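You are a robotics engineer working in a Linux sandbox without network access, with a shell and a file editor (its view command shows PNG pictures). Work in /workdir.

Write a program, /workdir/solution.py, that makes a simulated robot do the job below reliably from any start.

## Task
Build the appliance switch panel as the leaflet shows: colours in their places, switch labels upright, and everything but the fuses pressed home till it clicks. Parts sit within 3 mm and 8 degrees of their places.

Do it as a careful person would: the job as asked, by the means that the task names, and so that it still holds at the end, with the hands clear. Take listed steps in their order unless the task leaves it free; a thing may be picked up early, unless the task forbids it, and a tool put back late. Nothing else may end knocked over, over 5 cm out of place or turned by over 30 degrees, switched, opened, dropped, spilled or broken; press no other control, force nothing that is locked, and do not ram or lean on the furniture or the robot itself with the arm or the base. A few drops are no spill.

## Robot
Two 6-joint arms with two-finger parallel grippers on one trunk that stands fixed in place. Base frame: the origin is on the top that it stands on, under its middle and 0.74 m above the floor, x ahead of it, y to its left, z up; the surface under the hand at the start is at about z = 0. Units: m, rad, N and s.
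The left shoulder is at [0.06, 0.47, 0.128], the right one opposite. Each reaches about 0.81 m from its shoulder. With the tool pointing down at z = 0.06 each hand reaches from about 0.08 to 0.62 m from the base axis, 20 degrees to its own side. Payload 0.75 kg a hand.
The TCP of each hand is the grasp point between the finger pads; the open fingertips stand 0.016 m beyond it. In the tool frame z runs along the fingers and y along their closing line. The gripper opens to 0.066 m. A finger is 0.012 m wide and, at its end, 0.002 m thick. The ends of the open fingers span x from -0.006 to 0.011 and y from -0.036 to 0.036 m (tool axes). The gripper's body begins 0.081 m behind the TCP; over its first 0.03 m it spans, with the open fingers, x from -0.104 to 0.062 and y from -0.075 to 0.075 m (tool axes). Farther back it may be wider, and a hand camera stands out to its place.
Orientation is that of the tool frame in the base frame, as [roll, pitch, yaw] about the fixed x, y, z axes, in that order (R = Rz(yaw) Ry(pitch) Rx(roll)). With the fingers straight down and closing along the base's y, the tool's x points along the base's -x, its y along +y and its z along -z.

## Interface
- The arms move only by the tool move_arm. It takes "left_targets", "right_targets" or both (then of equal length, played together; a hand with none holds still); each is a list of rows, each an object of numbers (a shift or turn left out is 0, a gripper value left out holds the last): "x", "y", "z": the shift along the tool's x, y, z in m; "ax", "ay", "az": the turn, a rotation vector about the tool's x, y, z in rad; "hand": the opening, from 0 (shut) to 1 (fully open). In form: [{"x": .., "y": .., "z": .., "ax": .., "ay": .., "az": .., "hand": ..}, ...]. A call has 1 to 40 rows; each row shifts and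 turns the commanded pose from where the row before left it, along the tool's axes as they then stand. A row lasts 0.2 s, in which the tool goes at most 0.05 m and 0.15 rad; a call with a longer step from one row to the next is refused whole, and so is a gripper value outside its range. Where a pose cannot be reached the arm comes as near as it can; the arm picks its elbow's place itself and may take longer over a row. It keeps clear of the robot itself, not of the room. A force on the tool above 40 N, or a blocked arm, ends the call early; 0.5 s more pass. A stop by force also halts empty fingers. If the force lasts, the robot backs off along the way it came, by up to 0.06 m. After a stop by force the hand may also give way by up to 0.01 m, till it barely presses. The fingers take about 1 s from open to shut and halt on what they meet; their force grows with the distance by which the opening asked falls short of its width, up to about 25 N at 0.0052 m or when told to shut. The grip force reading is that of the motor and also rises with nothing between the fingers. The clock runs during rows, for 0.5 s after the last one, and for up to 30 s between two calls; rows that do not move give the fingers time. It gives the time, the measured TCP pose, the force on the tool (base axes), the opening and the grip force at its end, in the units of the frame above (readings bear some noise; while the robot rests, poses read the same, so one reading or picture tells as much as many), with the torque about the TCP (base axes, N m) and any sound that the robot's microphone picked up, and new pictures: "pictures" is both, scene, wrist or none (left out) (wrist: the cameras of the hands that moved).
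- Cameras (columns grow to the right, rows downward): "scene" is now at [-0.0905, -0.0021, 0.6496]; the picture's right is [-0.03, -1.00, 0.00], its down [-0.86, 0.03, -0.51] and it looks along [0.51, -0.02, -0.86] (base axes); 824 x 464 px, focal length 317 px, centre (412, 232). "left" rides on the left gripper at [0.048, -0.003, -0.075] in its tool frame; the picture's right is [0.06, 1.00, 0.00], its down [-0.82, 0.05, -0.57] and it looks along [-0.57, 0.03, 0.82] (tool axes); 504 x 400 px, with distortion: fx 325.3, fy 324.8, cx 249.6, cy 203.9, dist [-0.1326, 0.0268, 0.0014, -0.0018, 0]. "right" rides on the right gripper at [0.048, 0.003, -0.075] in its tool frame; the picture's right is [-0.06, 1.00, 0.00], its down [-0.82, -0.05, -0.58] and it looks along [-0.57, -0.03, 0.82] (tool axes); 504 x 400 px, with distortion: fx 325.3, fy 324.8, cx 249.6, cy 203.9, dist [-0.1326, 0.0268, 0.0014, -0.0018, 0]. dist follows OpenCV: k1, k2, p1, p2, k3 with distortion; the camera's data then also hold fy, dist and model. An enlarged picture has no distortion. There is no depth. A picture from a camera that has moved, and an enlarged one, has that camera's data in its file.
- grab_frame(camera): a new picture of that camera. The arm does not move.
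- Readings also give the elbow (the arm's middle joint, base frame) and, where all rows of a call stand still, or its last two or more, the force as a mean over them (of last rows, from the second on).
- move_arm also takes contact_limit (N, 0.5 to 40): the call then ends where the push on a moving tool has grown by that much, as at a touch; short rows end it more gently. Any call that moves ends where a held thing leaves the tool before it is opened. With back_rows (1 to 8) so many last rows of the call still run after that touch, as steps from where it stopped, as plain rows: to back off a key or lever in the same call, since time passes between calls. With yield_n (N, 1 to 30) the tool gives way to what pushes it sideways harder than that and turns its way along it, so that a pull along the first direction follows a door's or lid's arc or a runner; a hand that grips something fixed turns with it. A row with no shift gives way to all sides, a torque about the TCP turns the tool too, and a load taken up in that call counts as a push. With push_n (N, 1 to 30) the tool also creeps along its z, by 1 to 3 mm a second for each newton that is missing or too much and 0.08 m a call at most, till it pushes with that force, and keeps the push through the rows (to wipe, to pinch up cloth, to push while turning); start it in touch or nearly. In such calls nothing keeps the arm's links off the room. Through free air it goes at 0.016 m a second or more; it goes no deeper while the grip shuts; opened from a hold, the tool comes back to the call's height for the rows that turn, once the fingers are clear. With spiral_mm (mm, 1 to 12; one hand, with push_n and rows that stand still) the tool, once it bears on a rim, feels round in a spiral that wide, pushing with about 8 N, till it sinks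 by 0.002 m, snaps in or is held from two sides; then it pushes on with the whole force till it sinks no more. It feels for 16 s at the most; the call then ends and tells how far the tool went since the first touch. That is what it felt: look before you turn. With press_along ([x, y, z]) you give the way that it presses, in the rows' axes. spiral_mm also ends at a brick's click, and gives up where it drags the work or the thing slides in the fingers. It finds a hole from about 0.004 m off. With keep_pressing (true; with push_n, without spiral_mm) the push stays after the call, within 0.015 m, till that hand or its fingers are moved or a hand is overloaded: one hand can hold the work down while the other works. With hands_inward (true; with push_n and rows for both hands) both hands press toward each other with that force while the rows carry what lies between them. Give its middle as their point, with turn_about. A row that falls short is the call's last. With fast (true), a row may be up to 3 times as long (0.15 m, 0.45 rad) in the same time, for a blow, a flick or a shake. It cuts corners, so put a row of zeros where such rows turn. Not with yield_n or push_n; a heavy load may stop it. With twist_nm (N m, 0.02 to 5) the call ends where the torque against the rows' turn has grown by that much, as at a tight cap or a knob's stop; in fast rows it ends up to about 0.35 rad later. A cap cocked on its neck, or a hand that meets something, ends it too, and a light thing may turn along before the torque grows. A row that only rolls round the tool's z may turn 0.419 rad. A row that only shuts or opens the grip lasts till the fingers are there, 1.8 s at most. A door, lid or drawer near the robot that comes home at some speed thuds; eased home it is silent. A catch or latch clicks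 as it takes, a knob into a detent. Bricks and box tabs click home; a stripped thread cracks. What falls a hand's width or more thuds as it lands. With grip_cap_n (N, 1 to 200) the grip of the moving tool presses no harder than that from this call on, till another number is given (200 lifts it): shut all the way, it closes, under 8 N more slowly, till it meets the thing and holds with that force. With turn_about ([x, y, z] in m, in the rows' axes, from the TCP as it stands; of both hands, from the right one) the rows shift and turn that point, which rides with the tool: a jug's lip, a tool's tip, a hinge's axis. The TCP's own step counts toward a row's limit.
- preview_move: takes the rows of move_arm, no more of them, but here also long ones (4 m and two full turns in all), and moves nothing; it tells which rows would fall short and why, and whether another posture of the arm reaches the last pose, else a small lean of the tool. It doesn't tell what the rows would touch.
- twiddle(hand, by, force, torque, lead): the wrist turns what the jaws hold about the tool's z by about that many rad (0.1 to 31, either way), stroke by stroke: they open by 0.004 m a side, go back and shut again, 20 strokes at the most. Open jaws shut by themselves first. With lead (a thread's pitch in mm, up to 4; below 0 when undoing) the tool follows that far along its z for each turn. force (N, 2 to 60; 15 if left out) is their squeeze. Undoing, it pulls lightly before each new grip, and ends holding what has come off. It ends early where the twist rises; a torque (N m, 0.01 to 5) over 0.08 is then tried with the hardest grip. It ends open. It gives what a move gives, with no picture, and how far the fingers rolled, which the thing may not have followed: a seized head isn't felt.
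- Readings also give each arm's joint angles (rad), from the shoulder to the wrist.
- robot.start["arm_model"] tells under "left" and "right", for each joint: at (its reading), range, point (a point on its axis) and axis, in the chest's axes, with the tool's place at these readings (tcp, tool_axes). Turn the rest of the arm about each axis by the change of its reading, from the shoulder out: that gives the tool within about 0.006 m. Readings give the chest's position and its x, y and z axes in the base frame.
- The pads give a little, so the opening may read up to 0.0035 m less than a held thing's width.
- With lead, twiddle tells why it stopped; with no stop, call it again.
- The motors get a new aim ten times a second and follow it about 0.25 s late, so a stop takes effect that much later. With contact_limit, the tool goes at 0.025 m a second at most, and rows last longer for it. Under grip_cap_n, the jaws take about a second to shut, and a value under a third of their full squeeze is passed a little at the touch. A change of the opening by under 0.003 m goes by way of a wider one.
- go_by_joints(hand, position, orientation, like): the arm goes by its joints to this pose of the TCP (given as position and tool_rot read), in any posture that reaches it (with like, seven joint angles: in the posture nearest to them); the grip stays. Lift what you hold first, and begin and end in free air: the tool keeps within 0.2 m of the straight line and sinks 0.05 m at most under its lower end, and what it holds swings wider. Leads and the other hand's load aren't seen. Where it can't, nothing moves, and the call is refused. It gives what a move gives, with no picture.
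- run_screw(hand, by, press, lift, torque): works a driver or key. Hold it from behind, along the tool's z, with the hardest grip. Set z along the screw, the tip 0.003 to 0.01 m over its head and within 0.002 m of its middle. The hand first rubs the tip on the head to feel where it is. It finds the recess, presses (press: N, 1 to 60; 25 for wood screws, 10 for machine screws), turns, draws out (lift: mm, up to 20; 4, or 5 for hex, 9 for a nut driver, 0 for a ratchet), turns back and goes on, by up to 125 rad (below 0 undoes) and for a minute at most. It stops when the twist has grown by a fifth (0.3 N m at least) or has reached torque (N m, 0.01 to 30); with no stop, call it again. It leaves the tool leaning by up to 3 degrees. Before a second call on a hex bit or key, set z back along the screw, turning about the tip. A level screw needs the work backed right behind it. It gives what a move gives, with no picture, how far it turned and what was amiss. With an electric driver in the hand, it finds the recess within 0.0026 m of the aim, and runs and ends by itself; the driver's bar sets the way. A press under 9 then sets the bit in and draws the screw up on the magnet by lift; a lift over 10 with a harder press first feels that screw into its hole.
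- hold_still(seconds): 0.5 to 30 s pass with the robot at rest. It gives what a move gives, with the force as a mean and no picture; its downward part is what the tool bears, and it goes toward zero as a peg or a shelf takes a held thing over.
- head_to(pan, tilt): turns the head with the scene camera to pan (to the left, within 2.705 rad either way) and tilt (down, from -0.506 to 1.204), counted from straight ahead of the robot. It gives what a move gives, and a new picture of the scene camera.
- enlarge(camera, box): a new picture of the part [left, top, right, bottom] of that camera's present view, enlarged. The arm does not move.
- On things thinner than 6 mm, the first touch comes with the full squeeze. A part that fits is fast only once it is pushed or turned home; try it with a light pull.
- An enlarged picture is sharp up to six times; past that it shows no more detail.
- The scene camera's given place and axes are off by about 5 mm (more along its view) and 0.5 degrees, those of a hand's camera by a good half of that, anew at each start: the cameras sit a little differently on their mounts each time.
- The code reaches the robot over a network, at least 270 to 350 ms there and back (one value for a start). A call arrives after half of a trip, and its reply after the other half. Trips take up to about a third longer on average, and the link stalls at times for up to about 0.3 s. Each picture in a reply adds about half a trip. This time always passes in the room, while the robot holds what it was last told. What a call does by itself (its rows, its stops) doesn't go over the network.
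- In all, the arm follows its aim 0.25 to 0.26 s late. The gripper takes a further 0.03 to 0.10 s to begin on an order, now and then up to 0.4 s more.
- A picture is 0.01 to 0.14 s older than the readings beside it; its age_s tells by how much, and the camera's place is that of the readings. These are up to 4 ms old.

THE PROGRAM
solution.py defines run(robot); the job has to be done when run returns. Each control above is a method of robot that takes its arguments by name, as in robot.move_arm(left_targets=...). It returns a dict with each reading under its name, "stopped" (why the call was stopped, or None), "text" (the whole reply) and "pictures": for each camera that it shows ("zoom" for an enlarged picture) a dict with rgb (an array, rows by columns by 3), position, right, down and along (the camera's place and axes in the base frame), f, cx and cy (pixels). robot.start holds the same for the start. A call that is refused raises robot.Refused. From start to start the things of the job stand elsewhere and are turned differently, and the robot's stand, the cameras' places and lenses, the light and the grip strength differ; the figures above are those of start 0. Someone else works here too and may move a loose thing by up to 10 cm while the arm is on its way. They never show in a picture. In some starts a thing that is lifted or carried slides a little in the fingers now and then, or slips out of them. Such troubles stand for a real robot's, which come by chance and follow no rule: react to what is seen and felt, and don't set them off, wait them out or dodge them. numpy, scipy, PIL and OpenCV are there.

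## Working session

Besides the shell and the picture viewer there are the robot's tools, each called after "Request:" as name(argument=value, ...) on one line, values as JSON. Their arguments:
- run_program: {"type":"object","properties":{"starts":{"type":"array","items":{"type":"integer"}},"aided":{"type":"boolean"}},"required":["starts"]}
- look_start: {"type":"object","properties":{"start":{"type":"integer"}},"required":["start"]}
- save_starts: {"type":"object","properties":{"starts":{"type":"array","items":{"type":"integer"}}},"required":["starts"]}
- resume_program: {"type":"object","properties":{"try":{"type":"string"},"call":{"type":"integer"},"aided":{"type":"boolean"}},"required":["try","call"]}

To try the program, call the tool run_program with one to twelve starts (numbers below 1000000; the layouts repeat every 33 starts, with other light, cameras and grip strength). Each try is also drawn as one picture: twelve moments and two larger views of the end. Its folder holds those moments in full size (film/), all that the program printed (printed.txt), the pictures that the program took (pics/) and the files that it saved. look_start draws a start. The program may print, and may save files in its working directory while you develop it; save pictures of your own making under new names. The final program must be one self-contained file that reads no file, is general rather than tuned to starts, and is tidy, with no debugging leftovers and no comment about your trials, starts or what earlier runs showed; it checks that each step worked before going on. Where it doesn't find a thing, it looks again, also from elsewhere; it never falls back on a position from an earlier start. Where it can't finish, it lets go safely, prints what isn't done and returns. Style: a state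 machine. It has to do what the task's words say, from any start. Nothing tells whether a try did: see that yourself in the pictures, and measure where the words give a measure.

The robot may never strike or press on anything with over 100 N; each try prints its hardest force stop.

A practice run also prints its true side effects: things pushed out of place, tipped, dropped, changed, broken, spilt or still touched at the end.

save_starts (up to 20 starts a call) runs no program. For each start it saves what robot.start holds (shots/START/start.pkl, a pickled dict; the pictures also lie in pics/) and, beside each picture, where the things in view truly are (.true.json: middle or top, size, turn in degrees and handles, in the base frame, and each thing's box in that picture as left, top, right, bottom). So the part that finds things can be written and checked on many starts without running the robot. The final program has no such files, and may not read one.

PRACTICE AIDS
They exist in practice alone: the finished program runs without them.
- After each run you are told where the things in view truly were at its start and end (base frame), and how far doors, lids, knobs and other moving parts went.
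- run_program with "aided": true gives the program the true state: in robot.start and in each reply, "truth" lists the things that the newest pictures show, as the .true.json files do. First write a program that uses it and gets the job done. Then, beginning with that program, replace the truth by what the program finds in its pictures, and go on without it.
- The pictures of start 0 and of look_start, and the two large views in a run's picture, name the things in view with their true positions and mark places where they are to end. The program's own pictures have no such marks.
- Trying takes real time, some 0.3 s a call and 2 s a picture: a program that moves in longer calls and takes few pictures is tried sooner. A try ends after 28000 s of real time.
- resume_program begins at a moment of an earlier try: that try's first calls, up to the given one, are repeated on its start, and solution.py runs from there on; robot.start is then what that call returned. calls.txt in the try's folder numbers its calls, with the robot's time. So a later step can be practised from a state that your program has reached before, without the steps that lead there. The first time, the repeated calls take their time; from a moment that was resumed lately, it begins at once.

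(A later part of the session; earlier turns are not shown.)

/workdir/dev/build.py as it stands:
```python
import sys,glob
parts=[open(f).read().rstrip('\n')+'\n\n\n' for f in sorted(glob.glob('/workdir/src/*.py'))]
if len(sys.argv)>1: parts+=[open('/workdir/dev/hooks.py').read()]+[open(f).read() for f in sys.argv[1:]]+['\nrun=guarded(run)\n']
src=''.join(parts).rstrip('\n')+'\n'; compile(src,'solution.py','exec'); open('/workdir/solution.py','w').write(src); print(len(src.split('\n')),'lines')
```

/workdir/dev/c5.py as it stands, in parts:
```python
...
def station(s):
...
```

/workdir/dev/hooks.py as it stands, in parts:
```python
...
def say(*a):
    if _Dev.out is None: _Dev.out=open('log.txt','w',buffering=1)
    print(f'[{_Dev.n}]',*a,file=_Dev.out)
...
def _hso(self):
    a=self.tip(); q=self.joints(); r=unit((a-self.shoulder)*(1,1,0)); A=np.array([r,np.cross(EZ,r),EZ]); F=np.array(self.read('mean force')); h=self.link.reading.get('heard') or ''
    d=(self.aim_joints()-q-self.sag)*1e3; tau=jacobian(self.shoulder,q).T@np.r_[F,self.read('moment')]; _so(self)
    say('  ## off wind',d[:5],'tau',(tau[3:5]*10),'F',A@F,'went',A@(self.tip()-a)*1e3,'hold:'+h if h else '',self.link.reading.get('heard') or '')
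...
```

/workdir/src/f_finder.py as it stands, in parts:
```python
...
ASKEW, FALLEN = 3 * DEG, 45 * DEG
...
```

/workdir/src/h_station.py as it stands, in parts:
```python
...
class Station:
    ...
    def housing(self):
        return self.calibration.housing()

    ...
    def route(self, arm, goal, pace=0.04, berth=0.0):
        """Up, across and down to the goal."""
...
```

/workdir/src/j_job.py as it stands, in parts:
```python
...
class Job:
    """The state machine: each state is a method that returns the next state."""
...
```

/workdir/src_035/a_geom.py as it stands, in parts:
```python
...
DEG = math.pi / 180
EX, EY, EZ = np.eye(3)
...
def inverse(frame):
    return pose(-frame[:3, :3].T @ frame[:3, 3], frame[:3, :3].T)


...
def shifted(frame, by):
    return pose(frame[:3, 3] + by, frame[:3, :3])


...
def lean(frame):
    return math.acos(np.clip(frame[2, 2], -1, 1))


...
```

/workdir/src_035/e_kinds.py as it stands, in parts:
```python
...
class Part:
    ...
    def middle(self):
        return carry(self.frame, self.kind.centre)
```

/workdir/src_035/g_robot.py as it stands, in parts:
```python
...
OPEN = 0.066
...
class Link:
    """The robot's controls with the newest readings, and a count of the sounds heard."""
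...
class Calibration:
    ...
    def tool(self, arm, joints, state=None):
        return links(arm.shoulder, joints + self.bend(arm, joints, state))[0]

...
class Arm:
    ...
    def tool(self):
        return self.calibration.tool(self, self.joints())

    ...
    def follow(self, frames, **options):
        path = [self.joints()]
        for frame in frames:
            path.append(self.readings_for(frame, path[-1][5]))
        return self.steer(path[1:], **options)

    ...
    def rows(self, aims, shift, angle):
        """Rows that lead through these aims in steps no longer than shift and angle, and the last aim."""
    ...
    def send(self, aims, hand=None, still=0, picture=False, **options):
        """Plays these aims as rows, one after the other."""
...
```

```bash
cd /workdir; cat > dev/drop.py <<'EOF'
class _Late(BaseException): pass
_c2=Link.call
def _tcall(self,control,**kw):
    if self.reading['time']>880: raise _Late()
    return _c2(self,control,**kw)
Link.call=_tcall
_init=Job.__init__
_D=dict(dropped=set())
def _hinit(self,robot):
    _init(self,robot); rng=np.random.default_rng(int(np.asarray(robot.start['pictures']['scene']['rgb']).sum())%9973); _D['rng']=rng
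    st=self.stages; rows=[st[1],st[2],st[4],st[5]]; order=[rows[k][j] for j in rng.permutation(4)[:2] for k in rng.permutation(4)]
    self.stages=[[s] for s in order]+[[s for s in sum(st,[]) if s not in order]]
Job.__init__=_hinit
def _next(self):
    self.stages.pop(0); self.searched=0; self.station.ghosts=[]; self.station.upset.clear()
    if len(self.stages)==1: raise _Late()
_grasp=Job.grasp
def grasp(self):
    step=self.stages[0][0]
    if step in _D['dropped'] and self.move.step:
        say('## RECOVERED',step,'t %.0f'%self.link.reading['time']); _next(self); return self.withdraw
    nxt=_grasp(self)
    if step in _D['dropped'] or nxt==self.withdraw: return nxt
    _D['dropped'].add(step); m=self.move; arm=m.arm; S=self.station
    R=S.route(arm,shifted(m.goal,EZ*0.04)@inverse(self.held),0.03); H=S.housing()[:2,3]
    ok=[i for i,f in enumerate(R) if f[2,3]>0.09 and (np.abs(f[:2,3]-H)>(.125,.145)).any()] or [0]
    i=_D['rng'].choice(ok); arm.follow(R[:i+1],still=1); at=arm.tool()[:3,3]; arm.send([],hand=OPEN,still=5)
    say('## DROPPED',step,(at*1e3).round(),'t %.0f'%self.link.reading['time']); return self.withdraw
Job.grasp=grasp
_search=Job.search
def search_(self):
    if self.searched>=1:
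        say('## FAILED',self.stages[0][0],'t %.0f'%self.link.reading['time']); _next(self); self.searched=1; return self.plan
    return _search(self)
Job.search=search_
_sv=Job.survey
def survey(self):
    n=_sv(self); say('   askew',[(p.kind.name,p.colour,round(lean(p.frame)/DEG),'%.2f'%p.score,(p.middle()*1e3).round().tolist()) for p in self.station.parts if lean(p.frame)>ASKEW]); return n
Job.survey=survey
_run0=run
def run(robot):
    try: _run0(robot)
    except _Late: print('DEV end'); say('## time limit')
EOF
python3 dev/build.py dev/drop.py; cat dev/mock.py | head -40; sed -i "s/F=np.array(self.read('mean force')); h=/F=np.array(self.link.reading.get(self.side+'_mean force',[0,0,0])); h=/" dev/hooks.py; python3 dev/build.py dev/drop.py; grep -h "^\[[0-9]*\] calibrate" runs/035_start71/log.txt | cut -c1-60; python3 - <<'EOF'
import pickle
L=pickle.load(open('/workdir/runs/035_start71/log.pkl','rb'))
print([(d['n'],d['time']) for d in L if 'time' in d][40:140:10])
EOF
```

```text
2590 lines
# kinematic stand-in for the robot, to catch slips in code paths offline
import os,sys,pickle,copy
os.chdir('/tmp'); exec(open('/workdir/solution.py').read())
class Mock:
    class Refused(Exception): pass
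    def __init__(s,k):
        s.start=pickle.load(open(f'/workdir/shots/{k}/start.pkl','rb')); s.r=dict(s.start); s.n=0; s.say=[]
        s.T={a:pose(s.r[a+'_position'],Rotation.from_euler('xyz',s.r[a+'_tool_rot']).as_matrix()) for a in SIDES}
    def reply(s,pics=()):
        r=dict(s.r,text='',stopped=None,pictures={c:dict(s.start['pictures'][c if c!='zoom' else 'scene']) for c in pics}); s.n+=1
        if s.say: r['heard']=s.say.pop(0)
        for a,T in s.T.items(): r[a+'_position']=T[:3,3].tolist(); r[a+'_tool_rot']=Rotation.from_matrix(T[:3,:3]).as_euler('xyz').tolist()
        return r
    def move_arm(s,left_targets=None,right_targets=None,pictures='none',**k):
        m=[]
        for a,rows in (('left',left_targets),('right',right_targets)):
            for w in rows or ():
                s.T[a]=s.T[a]@pose([w.get(c,0) for c in 'xyz'],turn([w.get('a'+c,0) for c in 'xyz']))
                if 'hand' in w: s.r[a+'_grip_width']=max(w['hand']*.066,s.width)
            if rows: m.append(a)
        return s.reply(m if pictures=='wrist' else ())
    width=0.0
    def go_by_joints(s,hand,position,orientation,like): s.T[hand]=pose(position,Rotation.from_euler('xyz',orientation).as_matrix()); return s.reply()
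    def hold_still(s,**k): return s.reply()
    def preview_move(s,**k): return dict(text='')
    def grab_frame(s,camera): return s.reply([camera])
    def enlarge(s,camera,box): return s.reply(['zoom'])
    def head_to(s,**k): return s.reply(['scene'])
if __name__=='__main__':
    for upto in (2,6,10,12,20):
        J=Job(Mock(0)); _Dev.job=J; S=J.station; S.calibration.state[36:38]=(.33,-.05)
        J.built=sum(J.stages,[])[:upto]; S.panel=panel_shape(J.built); J.link.heard['snap']=sum(s.kind is not FUSE for s in J.built)-1
        J.move=J.planner.revisit(J.built[-1],J.built); st=J.audit; names=[]
        while st!=J.survey:
            if st.__name__ in('loosen','press'): names.append(st.__name__[0]+':'+J.move.step.kind.name.split()[-1][:3]+'%d/%d'%(J.move.step.x,J.move.step.y))
            st=st()
        print(upto,J.doubts,' '.join(names))
2590 lines
[29] calibrate > survey [ 338.3 -102.9   52.5   -0.    -0.  
[(49, 195.5), (59, 218.6), (69, 234.7), (86, 272.7), (96, 296.2), (106, 312.5), (123, 347.6), (140, 391.1), (150, 422.4), (160, 437.8)]
```

Request:
run_program(starts=[132,133,135,137,139,141,143,145,146,148,150,151])

```text
start 132: the program ran to its end; ended at 882 s after 316 calls; force stops 0; side effects: none; picture: runs/036_start132/film.png
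truly, at the start (base frame, m): brown fuse middle [0.559, -0.363, 0.019], turned 42.0 degrees; black fuse middle [0.279, -0.433, 0.019], turned -34.0 degrees; brown fuse middle [0.329, -0.119, 0.019], turned 108.0 degrees; red fuse middle [0.541, -0.427, 0.019], turned 38.0 degrees; fuse yoke middle [0.365, 0.235, 0.018], turned -90.0 degrees; fuse cover middle [0.312, -0.305, 0.007], turned 103.0 degrees; switch yoke middle [0.285, 0.235, 0.018], turned -90.0 degrees; switch cover middle [0.549, -0.24, 0.007], turned 76.0 degrees; orange oven switch middle [0.239, 0.101, 0.02], turned 0.0 degrees; orange fuse barrel middle [0.302, 0.408, 0.021], turned -27.0 degrees; fuse cap middle [0.21, -0.103, 0.01], turned 5.0 degrees; blue fridge switch middle [0.575, 0.217, 0.02], turned 7.0 degrees; blue fuse barrel middle [0.658, 0.311, 0.021], turned -176.0 degrees; fuse cap middle [0.211, -0.407, 0.01], turned -100.0 degrees; green washer switch middle [0.369, 0.443, 0.02], turned -157.0 degrees; green fuse barrel middle [0.082, 0.123, 0.021], turned -157.0 degrees
truly, at the end (base frame, m): brown fuse middle [0.529, -0.234, 0.032], turned 98.0 degrees; black fuse middle [0.279, -0.433, 0.019], turned -34.0 degrees; brown fuse middle [0.329, -0.119, 0.019], turned 108.0 degrees; red fuse middle [0.54, -0.427, 0.019], turned 18.0 degrees; fuse yoke middle [0.364, 0.235, 0.018], turned -91.0 degrees; fuse cover middle [0.312, -0.305, 0.007], turned 103.0 degrees; switch yoke middle [0.285, 0.235, 0.018], turned -90.0 degrees; switch cover middle [0.549, -0.24, 0.007], turned 76.0 degrees; orange oven switch middle [0.239, 0.101, 0.02], turned 0.0 degrees; orange fuse barrel middle [0.302, 0.408, 0.021], turned -27.0 degrees; fuse cap middle [0.223, -0.149, 0.011],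 turned -113.0 degrees; blue fridge switch middle [0.575, 0.217, 0.02], turned 7.0 degrees; blue fuse barrel middle [0.658, 0.311, 0.021], turned -176.0 degrees; fuse cap middle [0.211, -0.407, 0.01], turned -100.0 degrees; green washer switch middle [0.159, 0.133, 0.02], turned -30.0 degrees; green fuse barrel middle [0.213, -0.037, 0.021], turned -111.0 degrees
DEV end

start 133: the program ran to its end; ended at 739 s after 285 calls; force stops 0; side effects: none; picture: runs/036_start133/film.png
truly, at the start (base frame, m): brown fuse middle [0.208, -0.062, 0.019], turned 57.0 degrees; black fuse middle [0.205, -0.469, 0.019], turned 22.0 degrees; brown fuse middle [0.554, -0.348, 0.019], turned -23.0 degrees; red fuse middle [0.39, -0.441, 0.019], turned -14.0 degrees; fuse yoke middle [0.365, 0.135, 0.018], turned -90.0 degrees; fuse cover middle [0.378, -0.333, 0.007], turned -84.0 degrees; switch yoke middle [0.285, 0.135, 0.018], turned -90.0 degrees; switch cover middle [0.233, -0.307, 0.007], turned -105.0 degrees; orange oven switch middle [0.181, 0.114, 0.02], turned 85.0 degrees; orange fuse barrel middle [0.528, -0.011, 0.021], turned 106.0 degrees; fuse cap middle [0.294, -0.496, 0.01], turned 21.0 degrees; blue fridge switch middle [0.542, -0.139, 0.02], turned -150.0 degrees; blue fuse barrel middle [0.45, 0.272, 0.021], turned -32.0 degrees; fuse cap middle [0.534, -0.196, 0.01], turned 176.0 degrees; green washer switch middle [0.461, -0.136, 0.02], turned 28.0 degrees; green fuse barrel middle [0.108, 0.331, 0.021], turned -56.0 degrees
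truly, at the end (base frame, m): brown fuse middle [0.208, -0.062, 0.019], turned 57.0 degrees; black fuse middle [0.358, -0.307, 0.032], turned -5.0 degrees; brown fuse middle [0.554, -0.348, 0.019], turned -23.0 degrees; red fuse middle [0.405, -0.395, 0.032], turned 8.0 degrees; fuse yoke middle [0.365, 0.135, 0.018], turned -90.0 degrees; fuse cover middle [0.378, -0.333, 0.007], turned -84.0 degrees; switch yoke middle [0.285, 0.135, 0.018], turned -90.0 degrees; switch cover middle [0.233, -0.307, 0.007], turned -105.0 degrees; orange oven switch middle [0.181, 0.114, 0.02], turned 85.0 degrees; orange fuse barrel middle [0.528, -0.011, 0.021], turned 105.0 degrees; fuse cap middle [0.294, -0.496, 0.01], turned 21.0 degrees; blue fridge switch middle [0.541, -0.139, 0.02], turned -150.0 degrees; blue fuse barrel middle [0.449, 0.101, 0.021], turned -51.0 degrees; fuse cap middle [0.503, -0.154, 0.01], turned 167.0 degrees; green washer switch middle [0.461, -0.136, 0.02], turned 28.0 degrees; green fuse barrel middle [0.108, 0.331, 0.021], turned -56.0 degrees
DEV end

start 135: the program ran to its end; ended at 862 s after 322 calls; force stops 0; side effects: none; picture: runs/036_start135/film.png
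truly, at the start (base frame, m): brown fuse middle [0.315, -0.263, 0.019], turned 172.0 degrees; black fuse middle [0.436, -0.08, 0.019], turned 139.0 degrees; brown fuse middle [0.548, -0.301, 0.019], turned 80.0 degrees; red fuse middle [0.501, -0.273, 0.019], turned 134.0 degrees; fuse yoke middle [0.362, 0.122, 0.018], turned -91.0 degrees; fuse cover middle [0.367, -0.333, 0.007], turned 92.0 degrees; switch yoke middle [0.295, 0.148, 0.018], turned -90.0 degrees; switch cover middle [0.221, -0.38, 0.007], turned -8.0 degrees; orange oven switch middle [0.47, 0.4, 0.02], turned -85.0 degrees; orange fuse barrel middle [0.118, 0.248, 0.021], turned -101.0 degrees; fuse cap middle [0.514, -0.465, 0.01], turned -20.0 degrees; blue fridge switch middle [0.467, 0.041, 0.02], turned -83.0 degrees; blue fuse barrel middle [0.494, 0.22, 0.021], turned 145.0 degrees; fuse cap middle [0.361, -0.533, 0.01], turned 38.0 degrees; green washer switch middle [0.532, -0.049, 0.02], turned 49.0 degrees; green fuse barrel middle [0.205, 0.013, 0.021], turned -137.0 degrees
truly, at the end (base frame, m): brown fuse middle [0.315, -0.263, 0.019], turned 172.0 degrees; black fuse middle [0.438, -0.082, 0.019], turned 149.0 degrees; fuse yoke middle [0.362, 0.122, 0.018], turned -91.0 degrees; fuse cover middle [0.367, -0.333, 0.007], turned 92.0 degrees; switch yoke middle [0.295, 0.148, 0.018], turned -90.0 degrees; switch cover middle [0.221, -0.38, 0.007], turned -8.0 degrees; orange oven switch middle [0.47, 0.4, 0.02], turned -85.0 degrees; orange fuse barrel middle [0.118, 0.248, 0.021], turned -101.0 degrees; blue fridge switch middle [0.434, 0.268, 0.018], turned -127.0 degrees; blue fuse barrel middle [0.132, -0.076, 0.021], turned -127.0 degrees; fuse cap middle [0.361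, -0.533, 0.01], turned 38.0 degrees; green washer switch middle [0.474, -0.056, 0.02], turned 14.0 degrees; green fuse barrel middle [0.1, -0.166, 0.021], turned -72.0 degrees; fuse cap middle [0.253, -0.248, 0.01], turned 122.0 degrees; yellow hood switch middle [0.538, 0.06, 0.02], turned -24.0 degrees; yellow fuse barrel middle [0.367, 0.237, 0.021], turned -171.0 degrees
DEV end

start 137: the program ran to its end; ended at 849 s after 315 calls; force stops 0; side effects: none; picture: runs/036_start137/film.png
truly, at the start (base frame, m): brown fuse middle [0.185, -0.275, 0.019], turned 118.0 degrees; black fuse middle [0.147, -0.257, 0.019], turned -62.0 degrees; brown fuse middle [0.159, -0.366, 0.019], turned 130.0 degrees; red fuse middle [0.538, -0.171, 0.019], turned 78.0 degrees; fuse yoke middle [0.365, 0.135, 0.018], turned -90.0 degrees; fuse cover middle [0.192, -0.567, 0.007], turned 94.0 degrees; switch yoke middle [0.285, 0.135, 0.018], turned -90.0 degrees; switch cover middle [0.334, -0.28, 0.007], turned -34.0 degrees; orange oven switch middle [0.189, 0.265, 0.02], turned 16.0 degrees; orange fuse barrel middle [0.193, 0.054, 0.021], turned 27.0 degrees; fuse cap middle [0.074, -0.248, 0.01], turned -132.0 degrees; blue fridge switch middle [0.469, 0.028, 0.02], turned -57.0 degrees; blue fuse barrel middle [0.516, 0.109, 0.021], turned 68.0 degrees; fuse cap middle [0.29, -0.413, 0.01], turned 61.0 degrees; green washer switch middle [0.654, 0.266, 0.02], turned -51.0 degrees; green fuse barrel middle [0.123, 0.181, 0.021], turned 85.0 degrees
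truly, at the end (base frame, m): brown fuse middle [0.224, -0.276, 0.005], turned 65.0 degrees; black fuse middle [0.147, -0.257, 0.019], turned -62.0 degrees; brown fuse middle [0.159, -0.366, 0.019], turned 130.0 degrees; red fuse middle [0.1, -0.167, 0.019], turned 116.0 degrees; fuse yoke middle [0.365, 0.135, 0.018], turned -90.0 degrees; fuse cover middle [0.192, -0.567, 0.007], turned 94.0 degrees; switch yoke middle [0.285, 0.135, 0.018], turned -90.0 degrees; switch cover middle [0.334, -0.28, 0.007], turned -34.0 degrees; orange oven switch middle [0.189, 0.265, 0.02], turned 16.0 degrees; orange fuse barrel middle [0.193, 0.054, 0.021], turned 27.0 degrees; fuse cap middle [0.074, -0.248, 0.01], turned -132.0 degrees; blue fridge switch middle [0.469, 0.028, 0.02], turned -57.0 degrees; blue fuse barrel middle [0.516, 0.109, 0.021], turned 68.0 degrees; fuse cap middle [0.29, -0.413, 0.01], turned 61.0 degrees; green washer switch middle [0.438, 0.217, 0.012], turned -88.0 degrees; green fuse barrel middle [0.127, -0.074, 0.021], turned 4.0 degrees
DEV end

start 139: the program ran to its end; ended at 881 s after 338 calls; force stops 0; side effects: none; picture: runs/036_start139/film.png
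truly, at the start (base frame, m): brown fuse middle [0.318, -0.496, 0.019], turned -178.0 degrees; black fuse middle [0.557, -0.297, 0.019], turned 167.0 degrees; brown fuse middle [0.259, -0.385, 0.019], turned -31.0 degrees; red fuse middle [0.392, -0.179, 0.019], turned -90.0 degrees; fuse yoke middle [0.365, 0.235, 0.018], turned -90.0 degrees; fuse cover middle [0.141, -0.047, 0.007], turned -87.0 degrees; switch yoke middle [0.285, 0.235, 0.018], turned -90.0 degrees; switch cover middle [0.09, -0.307, 0.007], turned 58.0 degrees; orange oven switch middle [0.577, 0.234, 0.02], turned -114.0 degrees; orange fuse barrel middle [0.286, 0.448, 0.021], turned 35.0 degrees; fuse cap middle [0.318, -0.123, 0.01], turned 14.0 degrees; blue fridge switch middle [0.49, 0.308, 0.02], turned 60.0 degrees; blue fuse barrel middle [0.113, 0.341, 0.021], turned -159.0 degrees; fuse cap middle [0.257, -0.464, 0.01], turned -3.0 degrees; green washer switch middle [0.227, 0.094, 0.02], turned 69.0 degrees; green fuse barrel middle [0.453, 0.407, 0.021], turned 40.0 degrees
truly, at the end (base frame, m): brown fuse middle [0.423, -0.125, 0.005], turned -129.0 degrees; black fuse middle [0.568, -0.318, 0.005], turned -142.0 degrees; brown fuse middle [0.259, -0.385, 0.019], turned -31.0 degrees; red fuse middle [0.16, 0.076, 0.019], turned -29.0 degrees; fuse yoke middle [0.365, 0.235, 0.018], turned -90.0 degrees; fuse cover middle [0.141, -0.047, 0.007], turned -87.0 degrees; switch yoke middle [0.285, 0.235, 0.018], turned -90.0 degrees; switch cover middle [0.09, -0.307, 0.007], turned 58.0 degrees; orange oven switch middle [0.577, 0.234, 0.02], turned -114.0 degrees; fuse cap middle [0.318, -0.123, 0.01], turned 14.0 degrees; blue fridge switch middle [0.49, 0.308, 0.02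], turned 60.0 degrees; blue fuse barrel middle [0.113, 0.341, 0.021], turned -159.0 degrees; fuse cap middle [0.257, -0.464, 0.01], turned -3.0 degrees; green washer switch middle [0.227, 0.098, 0.02], turned 70.0 degrees; green fuse barrel middle [0.1, 0.149, 0.021], turned 120.0 degrees; fuse cap middle [0.549, -0.294, 0.01], turned 180.0 degrees
DEV end

start 141: the program ran to its end; ended at 895 s after 280 calls; force stops 0; side effects: grid switch oven is still touched; grid fuse yoke is still touched; picture: runs/036_start141/film.png
truly, at the start (base frame, m): brown fuse middle [0.437, -0.515, 0.019], turned 163.0 degrees; black fuse middle [0.273, -0.22, 0.019], turned 119.0 degrees; brown fuse middle [0.538, -0.363, 0.019], turned 106.0 degrees; red fuse middle [0.213, -0.13, 0.019], turned -37.0 degrees; fuse yoke middle [0.365, 0.185, 0.018], turned -94.0 degrees; fuse cover middle [0.376, -0.304, 0.007], turned -95.0 degrees; switch yoke middle [0.285, 0.185, 0.018], turned -90.0 degrees; switch cover middle [0.289, -0.337, 0.007], turned 85.0 degrees; orange oven switch middle [0.468, 0.122, 0.02], turned -119.0 degrees; orange fuse barrel middle [0.398, 0.3, 0.021], turned -100.0 degrees; blue fridge switch middle [0.485, -0.01, 0.02], turned -68.0 degrees; blue fuse barrel middle [0.221, 0.228, 0.021], turned -18.0 degrees; fuse cap middle [0.464, -0.417, 0.01], turned -2.0 degrees; green washer switch middle [0.298, 0.353, 0.02], turned -125.0 degrees; green fuse barrel middle [0.509, 0.18, 0.021], turned -90.0 degrees; fuse cap middle [0.099, -0.329, 0.01], turned 22.0 degrees
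truly, at the end (base frame, m): brown fuse middle [0.437, -0.515, 0.019], turned 163.0 degrees; black fuse middle [0.273, -0.22, 0.019], turned 119.0 degrees; brown fuse middle [0.528, -0.326, 0.005], turned -163.0 degrees; red fuse middle [0.213, -0.13, 0.019], turned -37.0 degrees; fuse yoke middle [0.365, 0.185, 0.018], turned -94.0 degrees; fuse cover middle [0.376, -0.304, 0.007], turned -95.0 degrees; switch yoke middle [0.285, 0.185, 0.018], turned -90.0 degrees; switch cover middle [0.289, -0.337, 0.007], turned 85.0 degrees; orange oven switch middle [0.426, 0.168, 0.012], turned 55.0 degrees; orange fuse barrel middle [0.401, 0.302, 0.021], turned -94.0 degrees; fuse cap middle [0.599, -0.482, 0.01], turned 160.0 degrees; blue fridge switch middle [0.485, -0.01, 0.02], turned -68.0 degrees; blue fuse barrel middle [0.221, 0.228, 0.021], turned -18.0 degrees; fuse cap middle [0.464, -0.417, 0.01], turned -2.0 degrees; green washer switch middle [0.124, 0.059, 0.02], turned -30.0 degrees; green fuse barrel middle [0.127, -0.072, 0.021], turned -61.0 degrees
DEV end

start 143: the program ran to its end; ended at 894 s after 324 calls; force stops 0; side effects: none; picture: runs/036_start143/film.png
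truly, at the start (base frame, m): brown fuse middle [0.226, -0.248, 0.019], turned 155.0 degrees; black fuse middle [0.307, -0.506, 0.019], turned -111.0 degrees; brown fuse middle [0.227, -0.305, 0.019], turned 166.0 degrees; red fuse middle [0.36, -0.203, 0.019], turned 88.0 degrees; fuse yoke middle [0.265, 0.135, 0.018], turned -90.0 degrees; fuse cover middle [0.476, -0.34, 0.007], turned 88.0 degrees; switch yoke middle [0.185, 0.135, 0.018], turned -90.0 degrees; switch cover middle [0.038, -0.182, 0.007], turned 21.0 degrees; orange oven switch middle [0.314, 0.343, 0.02], turned -56.0 degrees; orange fuse barrel middle [0.343, 0.145, 0.021], turned 57.0 degrees; fuse cap middle [0.203, -0.6, 0.01], turned -6.0 degrees; blue fridge switch middle [0.354, -0.063, 0.02], turned -176.0 degrees; blue fuse barrel middle [0.458, 0.309, 0.021], turned 84.0 degrees; fuse cap middle [0.177, -0.291, 0.01], turned -54.0 degrees; green washer switch middle [0.346, 0.035, 0.02], turned -125.0 degrees; green fuse barrel middle [0.153, 0.297, 0.021], turned 2.0 degrees
truly, at the end (base frame, m): brown fuse middle [0.093, 0.086, 0.019], turned -174.0 degrees; black fuse middle [0.307, -0.506, 0.019], turned -111.0 degrees; brown fuse middle [0.304, -0.245, 0.005], turned 172.0 degrees; red fuse middle [0.36, -0.203, 0.019], turned 88.0 degrees; fuse yoke middle [0.265, 0.135, 0.018], turned -90.0 degrees; fuse cover middle [0.476, -0.34, 0.007], turned 88.0 degrees; switch yoke middle [0.185, 0.135, 0.018], turned -90.0 degrees; switch cover middle [0.038, -0.182, 0.007], turned 21.0 degrees; orange oven switch middle [0.118, 0.046, 0.02], turned -2.0 degrees; orange fuse barrel middle [0.345, 0.144, 0.021], turned 69.0 degrees; fuse cap middle [0.203, -0.6, 0.01], turned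 -6.0 degrees; blue fridge switch middle [0.354, -0.063, 0.02], turned -176.0 degrees; blue fuse barrel middle [0.458, 0.309, 0.021], turned 84.0 degrees; fuse cap middle [0.255, -0.312, 0.01], turned -173.0 degrees; green washer switch middle [0.347, 0.037, 0.02], turned -125.0 degrees; green fuse barrel middle [0.175, 0.242, 0.021], turned 17.0 degrees
DEV end

start 145: the program ran to its end; ended at 882 s after 300 calls; force stops 0; side effects: none; picture: runs/036_start145/film.png
truly, at the start (base frame, m): brown fuse middle [0.343, -0.003, 0.019], turned 62.0 degrees; black fuse middle [0.405, -0.332, 0.019], turned -44.0 degrees; brown fuse middle [0.235, -0.128, 0.019], turned -96.0 degrees; red fuse middle [0.4, -0.161, 0.019], turned 157.0 degrees; fuse yoke middle [0.265, 0.235, 0.018], turned -90.0 degrees; fuse cover middle [0.329, -0.491, 0.007], turned 30.0 degrees; switch yoke middle [0.185, 0.235, 0.018], turned -90.0 degrees; switch cover middle [0.129, -0.316, 0.007], turned -8.0 degrees; orange oven switch middle [0.088, 0.048, 0.02], turned 112.0 degrees; orange fuse barrel middle [0.39, 0.205, 0.021], turned -128.0 degrees; fuse cap middle [0.138, -0.105, 0.01], turned 59.0 degrees; blue fridge switch middle [0.414, -0.06, 0.02], turned -73.0 degrees; blue fuse barrel middle [0.384, 0.364, 0.021], turned -16.0 degrees; fuse cap middle [0.07, -0.129, 0.01], turned 49.0 degrees; green washer switch middle [0.253, 0.347, 0.02], turned 122.0 degrees; green fuse barrel middle [0.217, 0.48, 0.021], turned 162.0 degrees
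truly, at the end (base frame, m): brown fuse middle [0.343, -0.003, 0.019], turned 62.0 degrees; black fuse middle [0.392, -0.342, 0.005], turned -41.0 degrees; brown fuse middle [0.235, -0.128, 0.019], turned -96.0 degrees; red fuse middle [0.448, -0.035, 0.019], turned -39.0 degrees; fuse yoke middle [0.265, 0.235, 0.018], turned -90.0 degrees; fuse cover middle [0.329, -0.491, 0.007], turned 30.0 degrees; switch yoke middle [0.185, 0.235, 0.018], turned -90.0 degrees; switch cover middle [0.129, -0.316, 0.007], turned -8.0 degrees; orange oven switch middle [0.088, 0.048, 0.02], turned 112.0 degrees; orange fuse barrel middle [0.391, 0.204, 0.021], turned -128.0 degrees; fuse cap middle [0.138, -0.105, 0.01], turned 59.0 degrees; blue fridge switch middle [0.367, -0.035, 0.02], turned -78.0 degrees; blue fuse barrel middle [0.099, -0.059, 0.021], turned 118.0 degrees; fuse cap middle [0.066, -0.124, 0.01], turned 35.0 degrees; green washer switch middle [0.253, 0.347, 0.02], turned 122.0 degrees; green fuse barrel middle [0.217, 0.48, 0.021], turned 162.0 degrees
DEV end

start 146: the program ran to its end; ended at 883 s after 300 calls; force stops 0; side effects: none; picture: runs/036_start146/film.png
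truly, at the start (base frame, m): brown fuse middle [0.569, -0.304, 0.019], turned 116.0 degrees; black fuse middle [0.355, 0.117, 0.019], turned 105.0 degrees; brown fuse middle [0.441, -0.355, 0.019], turned 170.0 degrees; red fuse middle [0.159, -0.033, 0.019], turned -30.0 degrees; fuse yoke middle [0.365, 0.235, 0.018], turned -90.0 degrees; fuse cover middle [0.312, -0.221, 0.007], turned 20.0 degrees; switch yoke middle [0.285, 0.235, 0.018], turned -90.0 degrees; switch cover middle [0.301, -0.368, 0.007], turned 94.0 degrees; orange oven switch middle [0.601, 0.428, 0.02], turned 160.0 degrees; orange fuse barrel middle [0.454, 0.228, 0.021], turned -151.0 degrees; fuse cap middle [0.102, -0.343, 0.01], turned 96.0 degrees; blue fridge switch middle [0.22, 0.113, 0.02], turned 27.0 degrees; blue fuse barrel middle [0.358, 0.381, 0.021], turned -57.0 degrees; fuse cap middle [0.168, -0.165, 0.01], turned 1.0 degrees; green washer switch middle [0.45, 0.373, 0.02], turned 119.0 degrees; green fuse barrel middle [0.183, 0.194, 0.021], turned 38.0 degrees
truly, at the end (base frame, m): brown fuse middle [0.569, -0.304, 0.019], turned 116.0 degrees; black fuse middle [0.355, 0.117, 0.019], turned 105.0 degrees; brown fuse middle [0.5, -0.253, 0.005], turned 98.0 degrees; red fuse middle [0.159, -0.033, 0.019], turned -30.0 degrees; fuse yoke middle [0.365, 0.235, 0.018], turned -90.0 degrees; fuse cover middle [0.312, -0.221, 0.007], turned 20.0 degrees; switch yoke middle [0.285, 0.235, 0.018], turned -90.0 degrees; switch cover middle [0.301, -0.368, 0.007], turned 94.0 degrees; orange oven switch middle [0.592, -0.04, 0.018], turned 11.0 degrees; orange fuse barrel middle [0.109, -0.089, 0.021], turned 141.0 degrees; fuse cap middle [0.102, -0.343, 0.01], turned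 96.0 degrees; blue fridge switch middle [0.22, 0.112, 0.02], turned 29.0 degrees; blue fuse barrel middle [0.358, 0.381, 0.021], turned -57.0 degrees; fuse cap middle [0.182, -0.156, 0.01], turned 3.0 degrees; green washer switch middle [0.138, 0.058, 0.02], turned -31.0 degrees; green fuse barrel middle [0.203, 0.016, 0.021], turned -132.0 degrees
DEV end

start 148: the program ran to its end; ended at 889 s after 312 calls; force stops 0; side effects: none; picture: runs/036_start148/film.png
truly, at the start (base frame, m): brown fuse middle [0.388, -0.404, 0.019], turned -95.0 degrees; black fuse middle [0.44, -0.177, 0.019], turned -66.0 degrees; brown fuse middle [0.489, -0.187, 0.019], turned -69.0 degrees; red fuse middle [0.549, -0.195, 0.019], turned 117.0 degrees; fuse yoke middle [0.365, 0.135, 0.018], turned -90.0 degrees; fuse cover middle [0.34, -0.57, 0.007], turned -25.0 degrees; switch yoke middle [0.285, 0.135, 0.018], turned -90.0 degrees; switch cover middle [0.176, -0.296, 0.007], turned 143.0 degrees; orange oven switch middle [0.197, 0.318, 0.02], turned 145.0 degrees; orange fuse barrel middle [0.522, 0.159, 0.021], turned 157.0 degrees; fuse cap middle [0.331, -0.468, 0.01], turned 24.0 degrees; blue fridge switch middle [0.451, -0.106, 0.02], turned 35.0 degrees; blue fuse barrel middle [0.279, 0.4, 0.021], turned -172.0 degrees; fuse cap middle [0.305, -0.239, 0.01], turned 45.0 degrees; green washer switch middle [0.452, -0.049, 0.02], turned -131.0 degrees; green fuse barrel middle [0.587, 0.186, 0.021], turned -18.0 degrees
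truly, at the end (base frame, m): brown fuse middle [0.402, -0.449, 0.005], turned -162.0 degrees; brown fuse middle [0.489, -0.187, 0.019], turned -69.0 degrees; red fuse middle [0.126, 0.062, 0.019], turned 98.0 degrees; fuse yoke middle [0.365, 0.135, 0.018], turned -90.0 degrees; fuse cover middle [0.34, -0.57, 0.007], turned -25.0 degrees; switch yoke middle [0.285, 0.135, 0.018], turned -90.0 degrees; switch cover middle [0.176, -0.296, 0.007], turned 143.0 degrees; orange oven switch middle [0.16, 0.252, 0.018], turned 147.0 degrees; orange fuse barrel middle [0.522, 0.159, 0.021], turned 157.0 degrees; fuse cap middle [0.391, -0.36, 0.01], turned 33.0 degrees; blue fridge switch middle [0.451, -0.106, 0.02], turned 35.0 degrees; blue fuse barrel middle [0.279, 0.4, 0.021], turned -172.0 degrees; fuse cap middle [0.305, -0.239, 0.01], turned 45.0 degrees; green washer switch middle [0.452, -0.049, 0.02], turned -131.0 degrees; green fuse barrel middle [0.587, 0.186, 0.021], turned -18.0 degrees; fuse cap middle [0.37, -0.239, 0.011], turned -39.0 degrees
DEV end

start 150: the program ran to its end; ended at 891 s after 291 calls; force stops 0; side effects: none; picture: runs/036_start150/film.png
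truly, at the start (base frame, m): brown fuse middle [0.448, -0.454, 0.019], turned 29.0 degrees; black fuse middle [0.387, -0.135, 0.019], turned -156.0 degrees; brown fuse middle [0.242, -0.03, 0.019], turned 135.0 degrees; red fuse middle [0.521, -0.036, 0.019], turned 83.0 degrees; fuse yoke middle [0.365, 0.235, 0.018], turned -90.0 degrees; fuse cover middle [0.214, -0.391, 0.007], turned 21.0 degrees; switch yoke middle [0.285, 0.235, 0.018], turned -90.0 degrees; switch cover middle [0.104, -0.209, 0.007], turned 55.0 degrees; orange oven switch middle [0.568, 0.406, 0.02], turned -10.0 degrees; orange fuse barrel middle [0.473, 0.308, 0.021], turned -93.0 degrees; fuse cap middle [0.512, -0.107, 0.01], turned -169.0 degrees; blue fridge switch middle [0.231, 0.437, 0.02], turned -170.0 degrees; blue fuse barrel middle [0.317, 0.452, 0.021], turned -60.0 degrees; fuse cap middle [0.39, -0.271, 0.01], turned 127.0 degrees; green washer switch middle [0.482, 0.245, 0.02], turned -115.0 degrees; green fuse barrel middle [0.524, 0.319, 0.021], turned 175.0 degrees
truly, at the end (base frame, m): brown fuse middle [0.448, -0.454, 0.019], turned 29.0 degrees; black fuse middle [0.387, -0.134, 0.019], turned -157.0 degrees; brown fuse middle [0.242, -0.03, 0.019], turned 135.0 degrees; red fuse middle [0.521, -0.036, 0.019], turned 83.0 degrees; fuse yoke middle [0.365, 0.235, 0.018], turned -90.0 degrees; fuse cover middle [0.214, -0.391, 0.007], turned 21.0 degrees; switch yoke middle [0.285, 0.235, 0.018], turned -90.0 degrees; switch cover middle [0.104, -0.209, 0.007], turned 55.0 degrees; orange oven switch middle [0.568, 0.406, 0.02], turned -10.0 degrees; orange fuse barrel middle [0.473, 0.308, 0.021], turned -93.0 degrees; fuse cap middle [0.512, -0.107,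 0.01], turned -169.0 degrees; blue fridge switch middle [0.128, 0.061, 0.02], turned 151.0 degrees; blue fuse barrel middle [0.169, -0.058, 0.021], turned 45.0 degrees; fuse cap middle [0.4, -0.186, 0.01], turned 147.0 degrees; green washer switch middle [0.482, 0.245, 0.02], turned -115.0 degrees; green fuse barrel middle [0.524, 0.319, 0.021], turned 175.0 degrees
DEV end

start 151: the program ran to its end; ended at 887 s after 310 calls; force stops 0; side effects: grid switch fridge is still touched; grid switch fridge does not stay where it was left; picture: runs/036_start151/film.png
truly, at the start (base frame, m): brown fuse middle [0.381, -0.267, 0.019], turned 16.0 degrees; black fuse middle [0.306, -0.473, 0.019], turned 143.0 degrees; brown fuse middle [0.439, -0.176, 0.019], turned 25.0 degrees; red fuse middle [0.541, -0.162, 0.019], turned -105.0 degrees; fuse yoke middle [0.365, 0.135, 0.018], turned -90.0 degrees; fuse cover middle [0.547, -0.539, 0.007], turned -175.0 degrees; switch yoke middle [0.285, 0.135, 0.018], turned -90.0 degrees; switch cover middle [0.273, -0.305, 0.007], turned 143.0 degrees; orange oven switch middle [0.455, -0.047, 0.02], turned 51.0 degrees; orange fuse barrel middle [0.429, 0.287, 0.021], turned 90.0 degrees; fuse cap middle [0.575, -0.412, 0.01], turned -43.0 degrees; blue fridge switch middle [0.115, 0.129, 0.02], turned 112.0 degrees; blue fuse barrel middle [0.476, 0.362, 0.021], turned 74.0 degrees; fuse cap middle [0.188, -0.492, 0.01], turned -173.0 degrees; green washer switch middle [0.277, 0.303, 0.02], turned 161.0 degrees; green fuse barrel middle [0.556, -0.023, 0.021], turned -40.0 degrees
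truly, at the end (base frame, m): black fuse middle [0.285, -0.482, 0.005], turned 112.0 degrees; brown fuse middle [0.616, -0.058, 0.005], turned -158.0 degrees; red fuse middle [0.099, -0.151, 0.019], turned -173.0 degrees; fuse yoke middle [0.365, 0.135, 0.018], turned -90.0 degrees; fuse cover middle [0.547, -0.539, 0.007], turned -175.0 degrees; switch yoke middle [0.285, 0.135, 0.018], turned -90.0 degrees; switch cover middle [0.273, -0.305, 0.007], turned 143.0 degrees; orange oven switch middle [0.455, -0.047, 0.02], turned 51.0 degrees; orange fuse barrel middle [0.429, 0.287, 0.021], turned 90.0 degrees; fuse cap middle [0.478, -0.195, 0.011], turned -133.0 degrees; blue fridge switch middle [0.129, 0.061, 0.048], turned -60.0 degrees; blue fuse barrel middle [0.476, 0.362, 0.021], turned 74.0 degrees; fuse cap middle [0.188, -0.492, 0.01], turned -173.0 degrees; green washer switch middle [0.277, 0.303, 0.02], turned 161.0 degrees; green fuse barrel middle [0.556, -0.023, 0.021], turned -40.0 degrees; fuse cap middle [0.315, -0.431, 0.01], turned 161.0 degrees
DEV end
```

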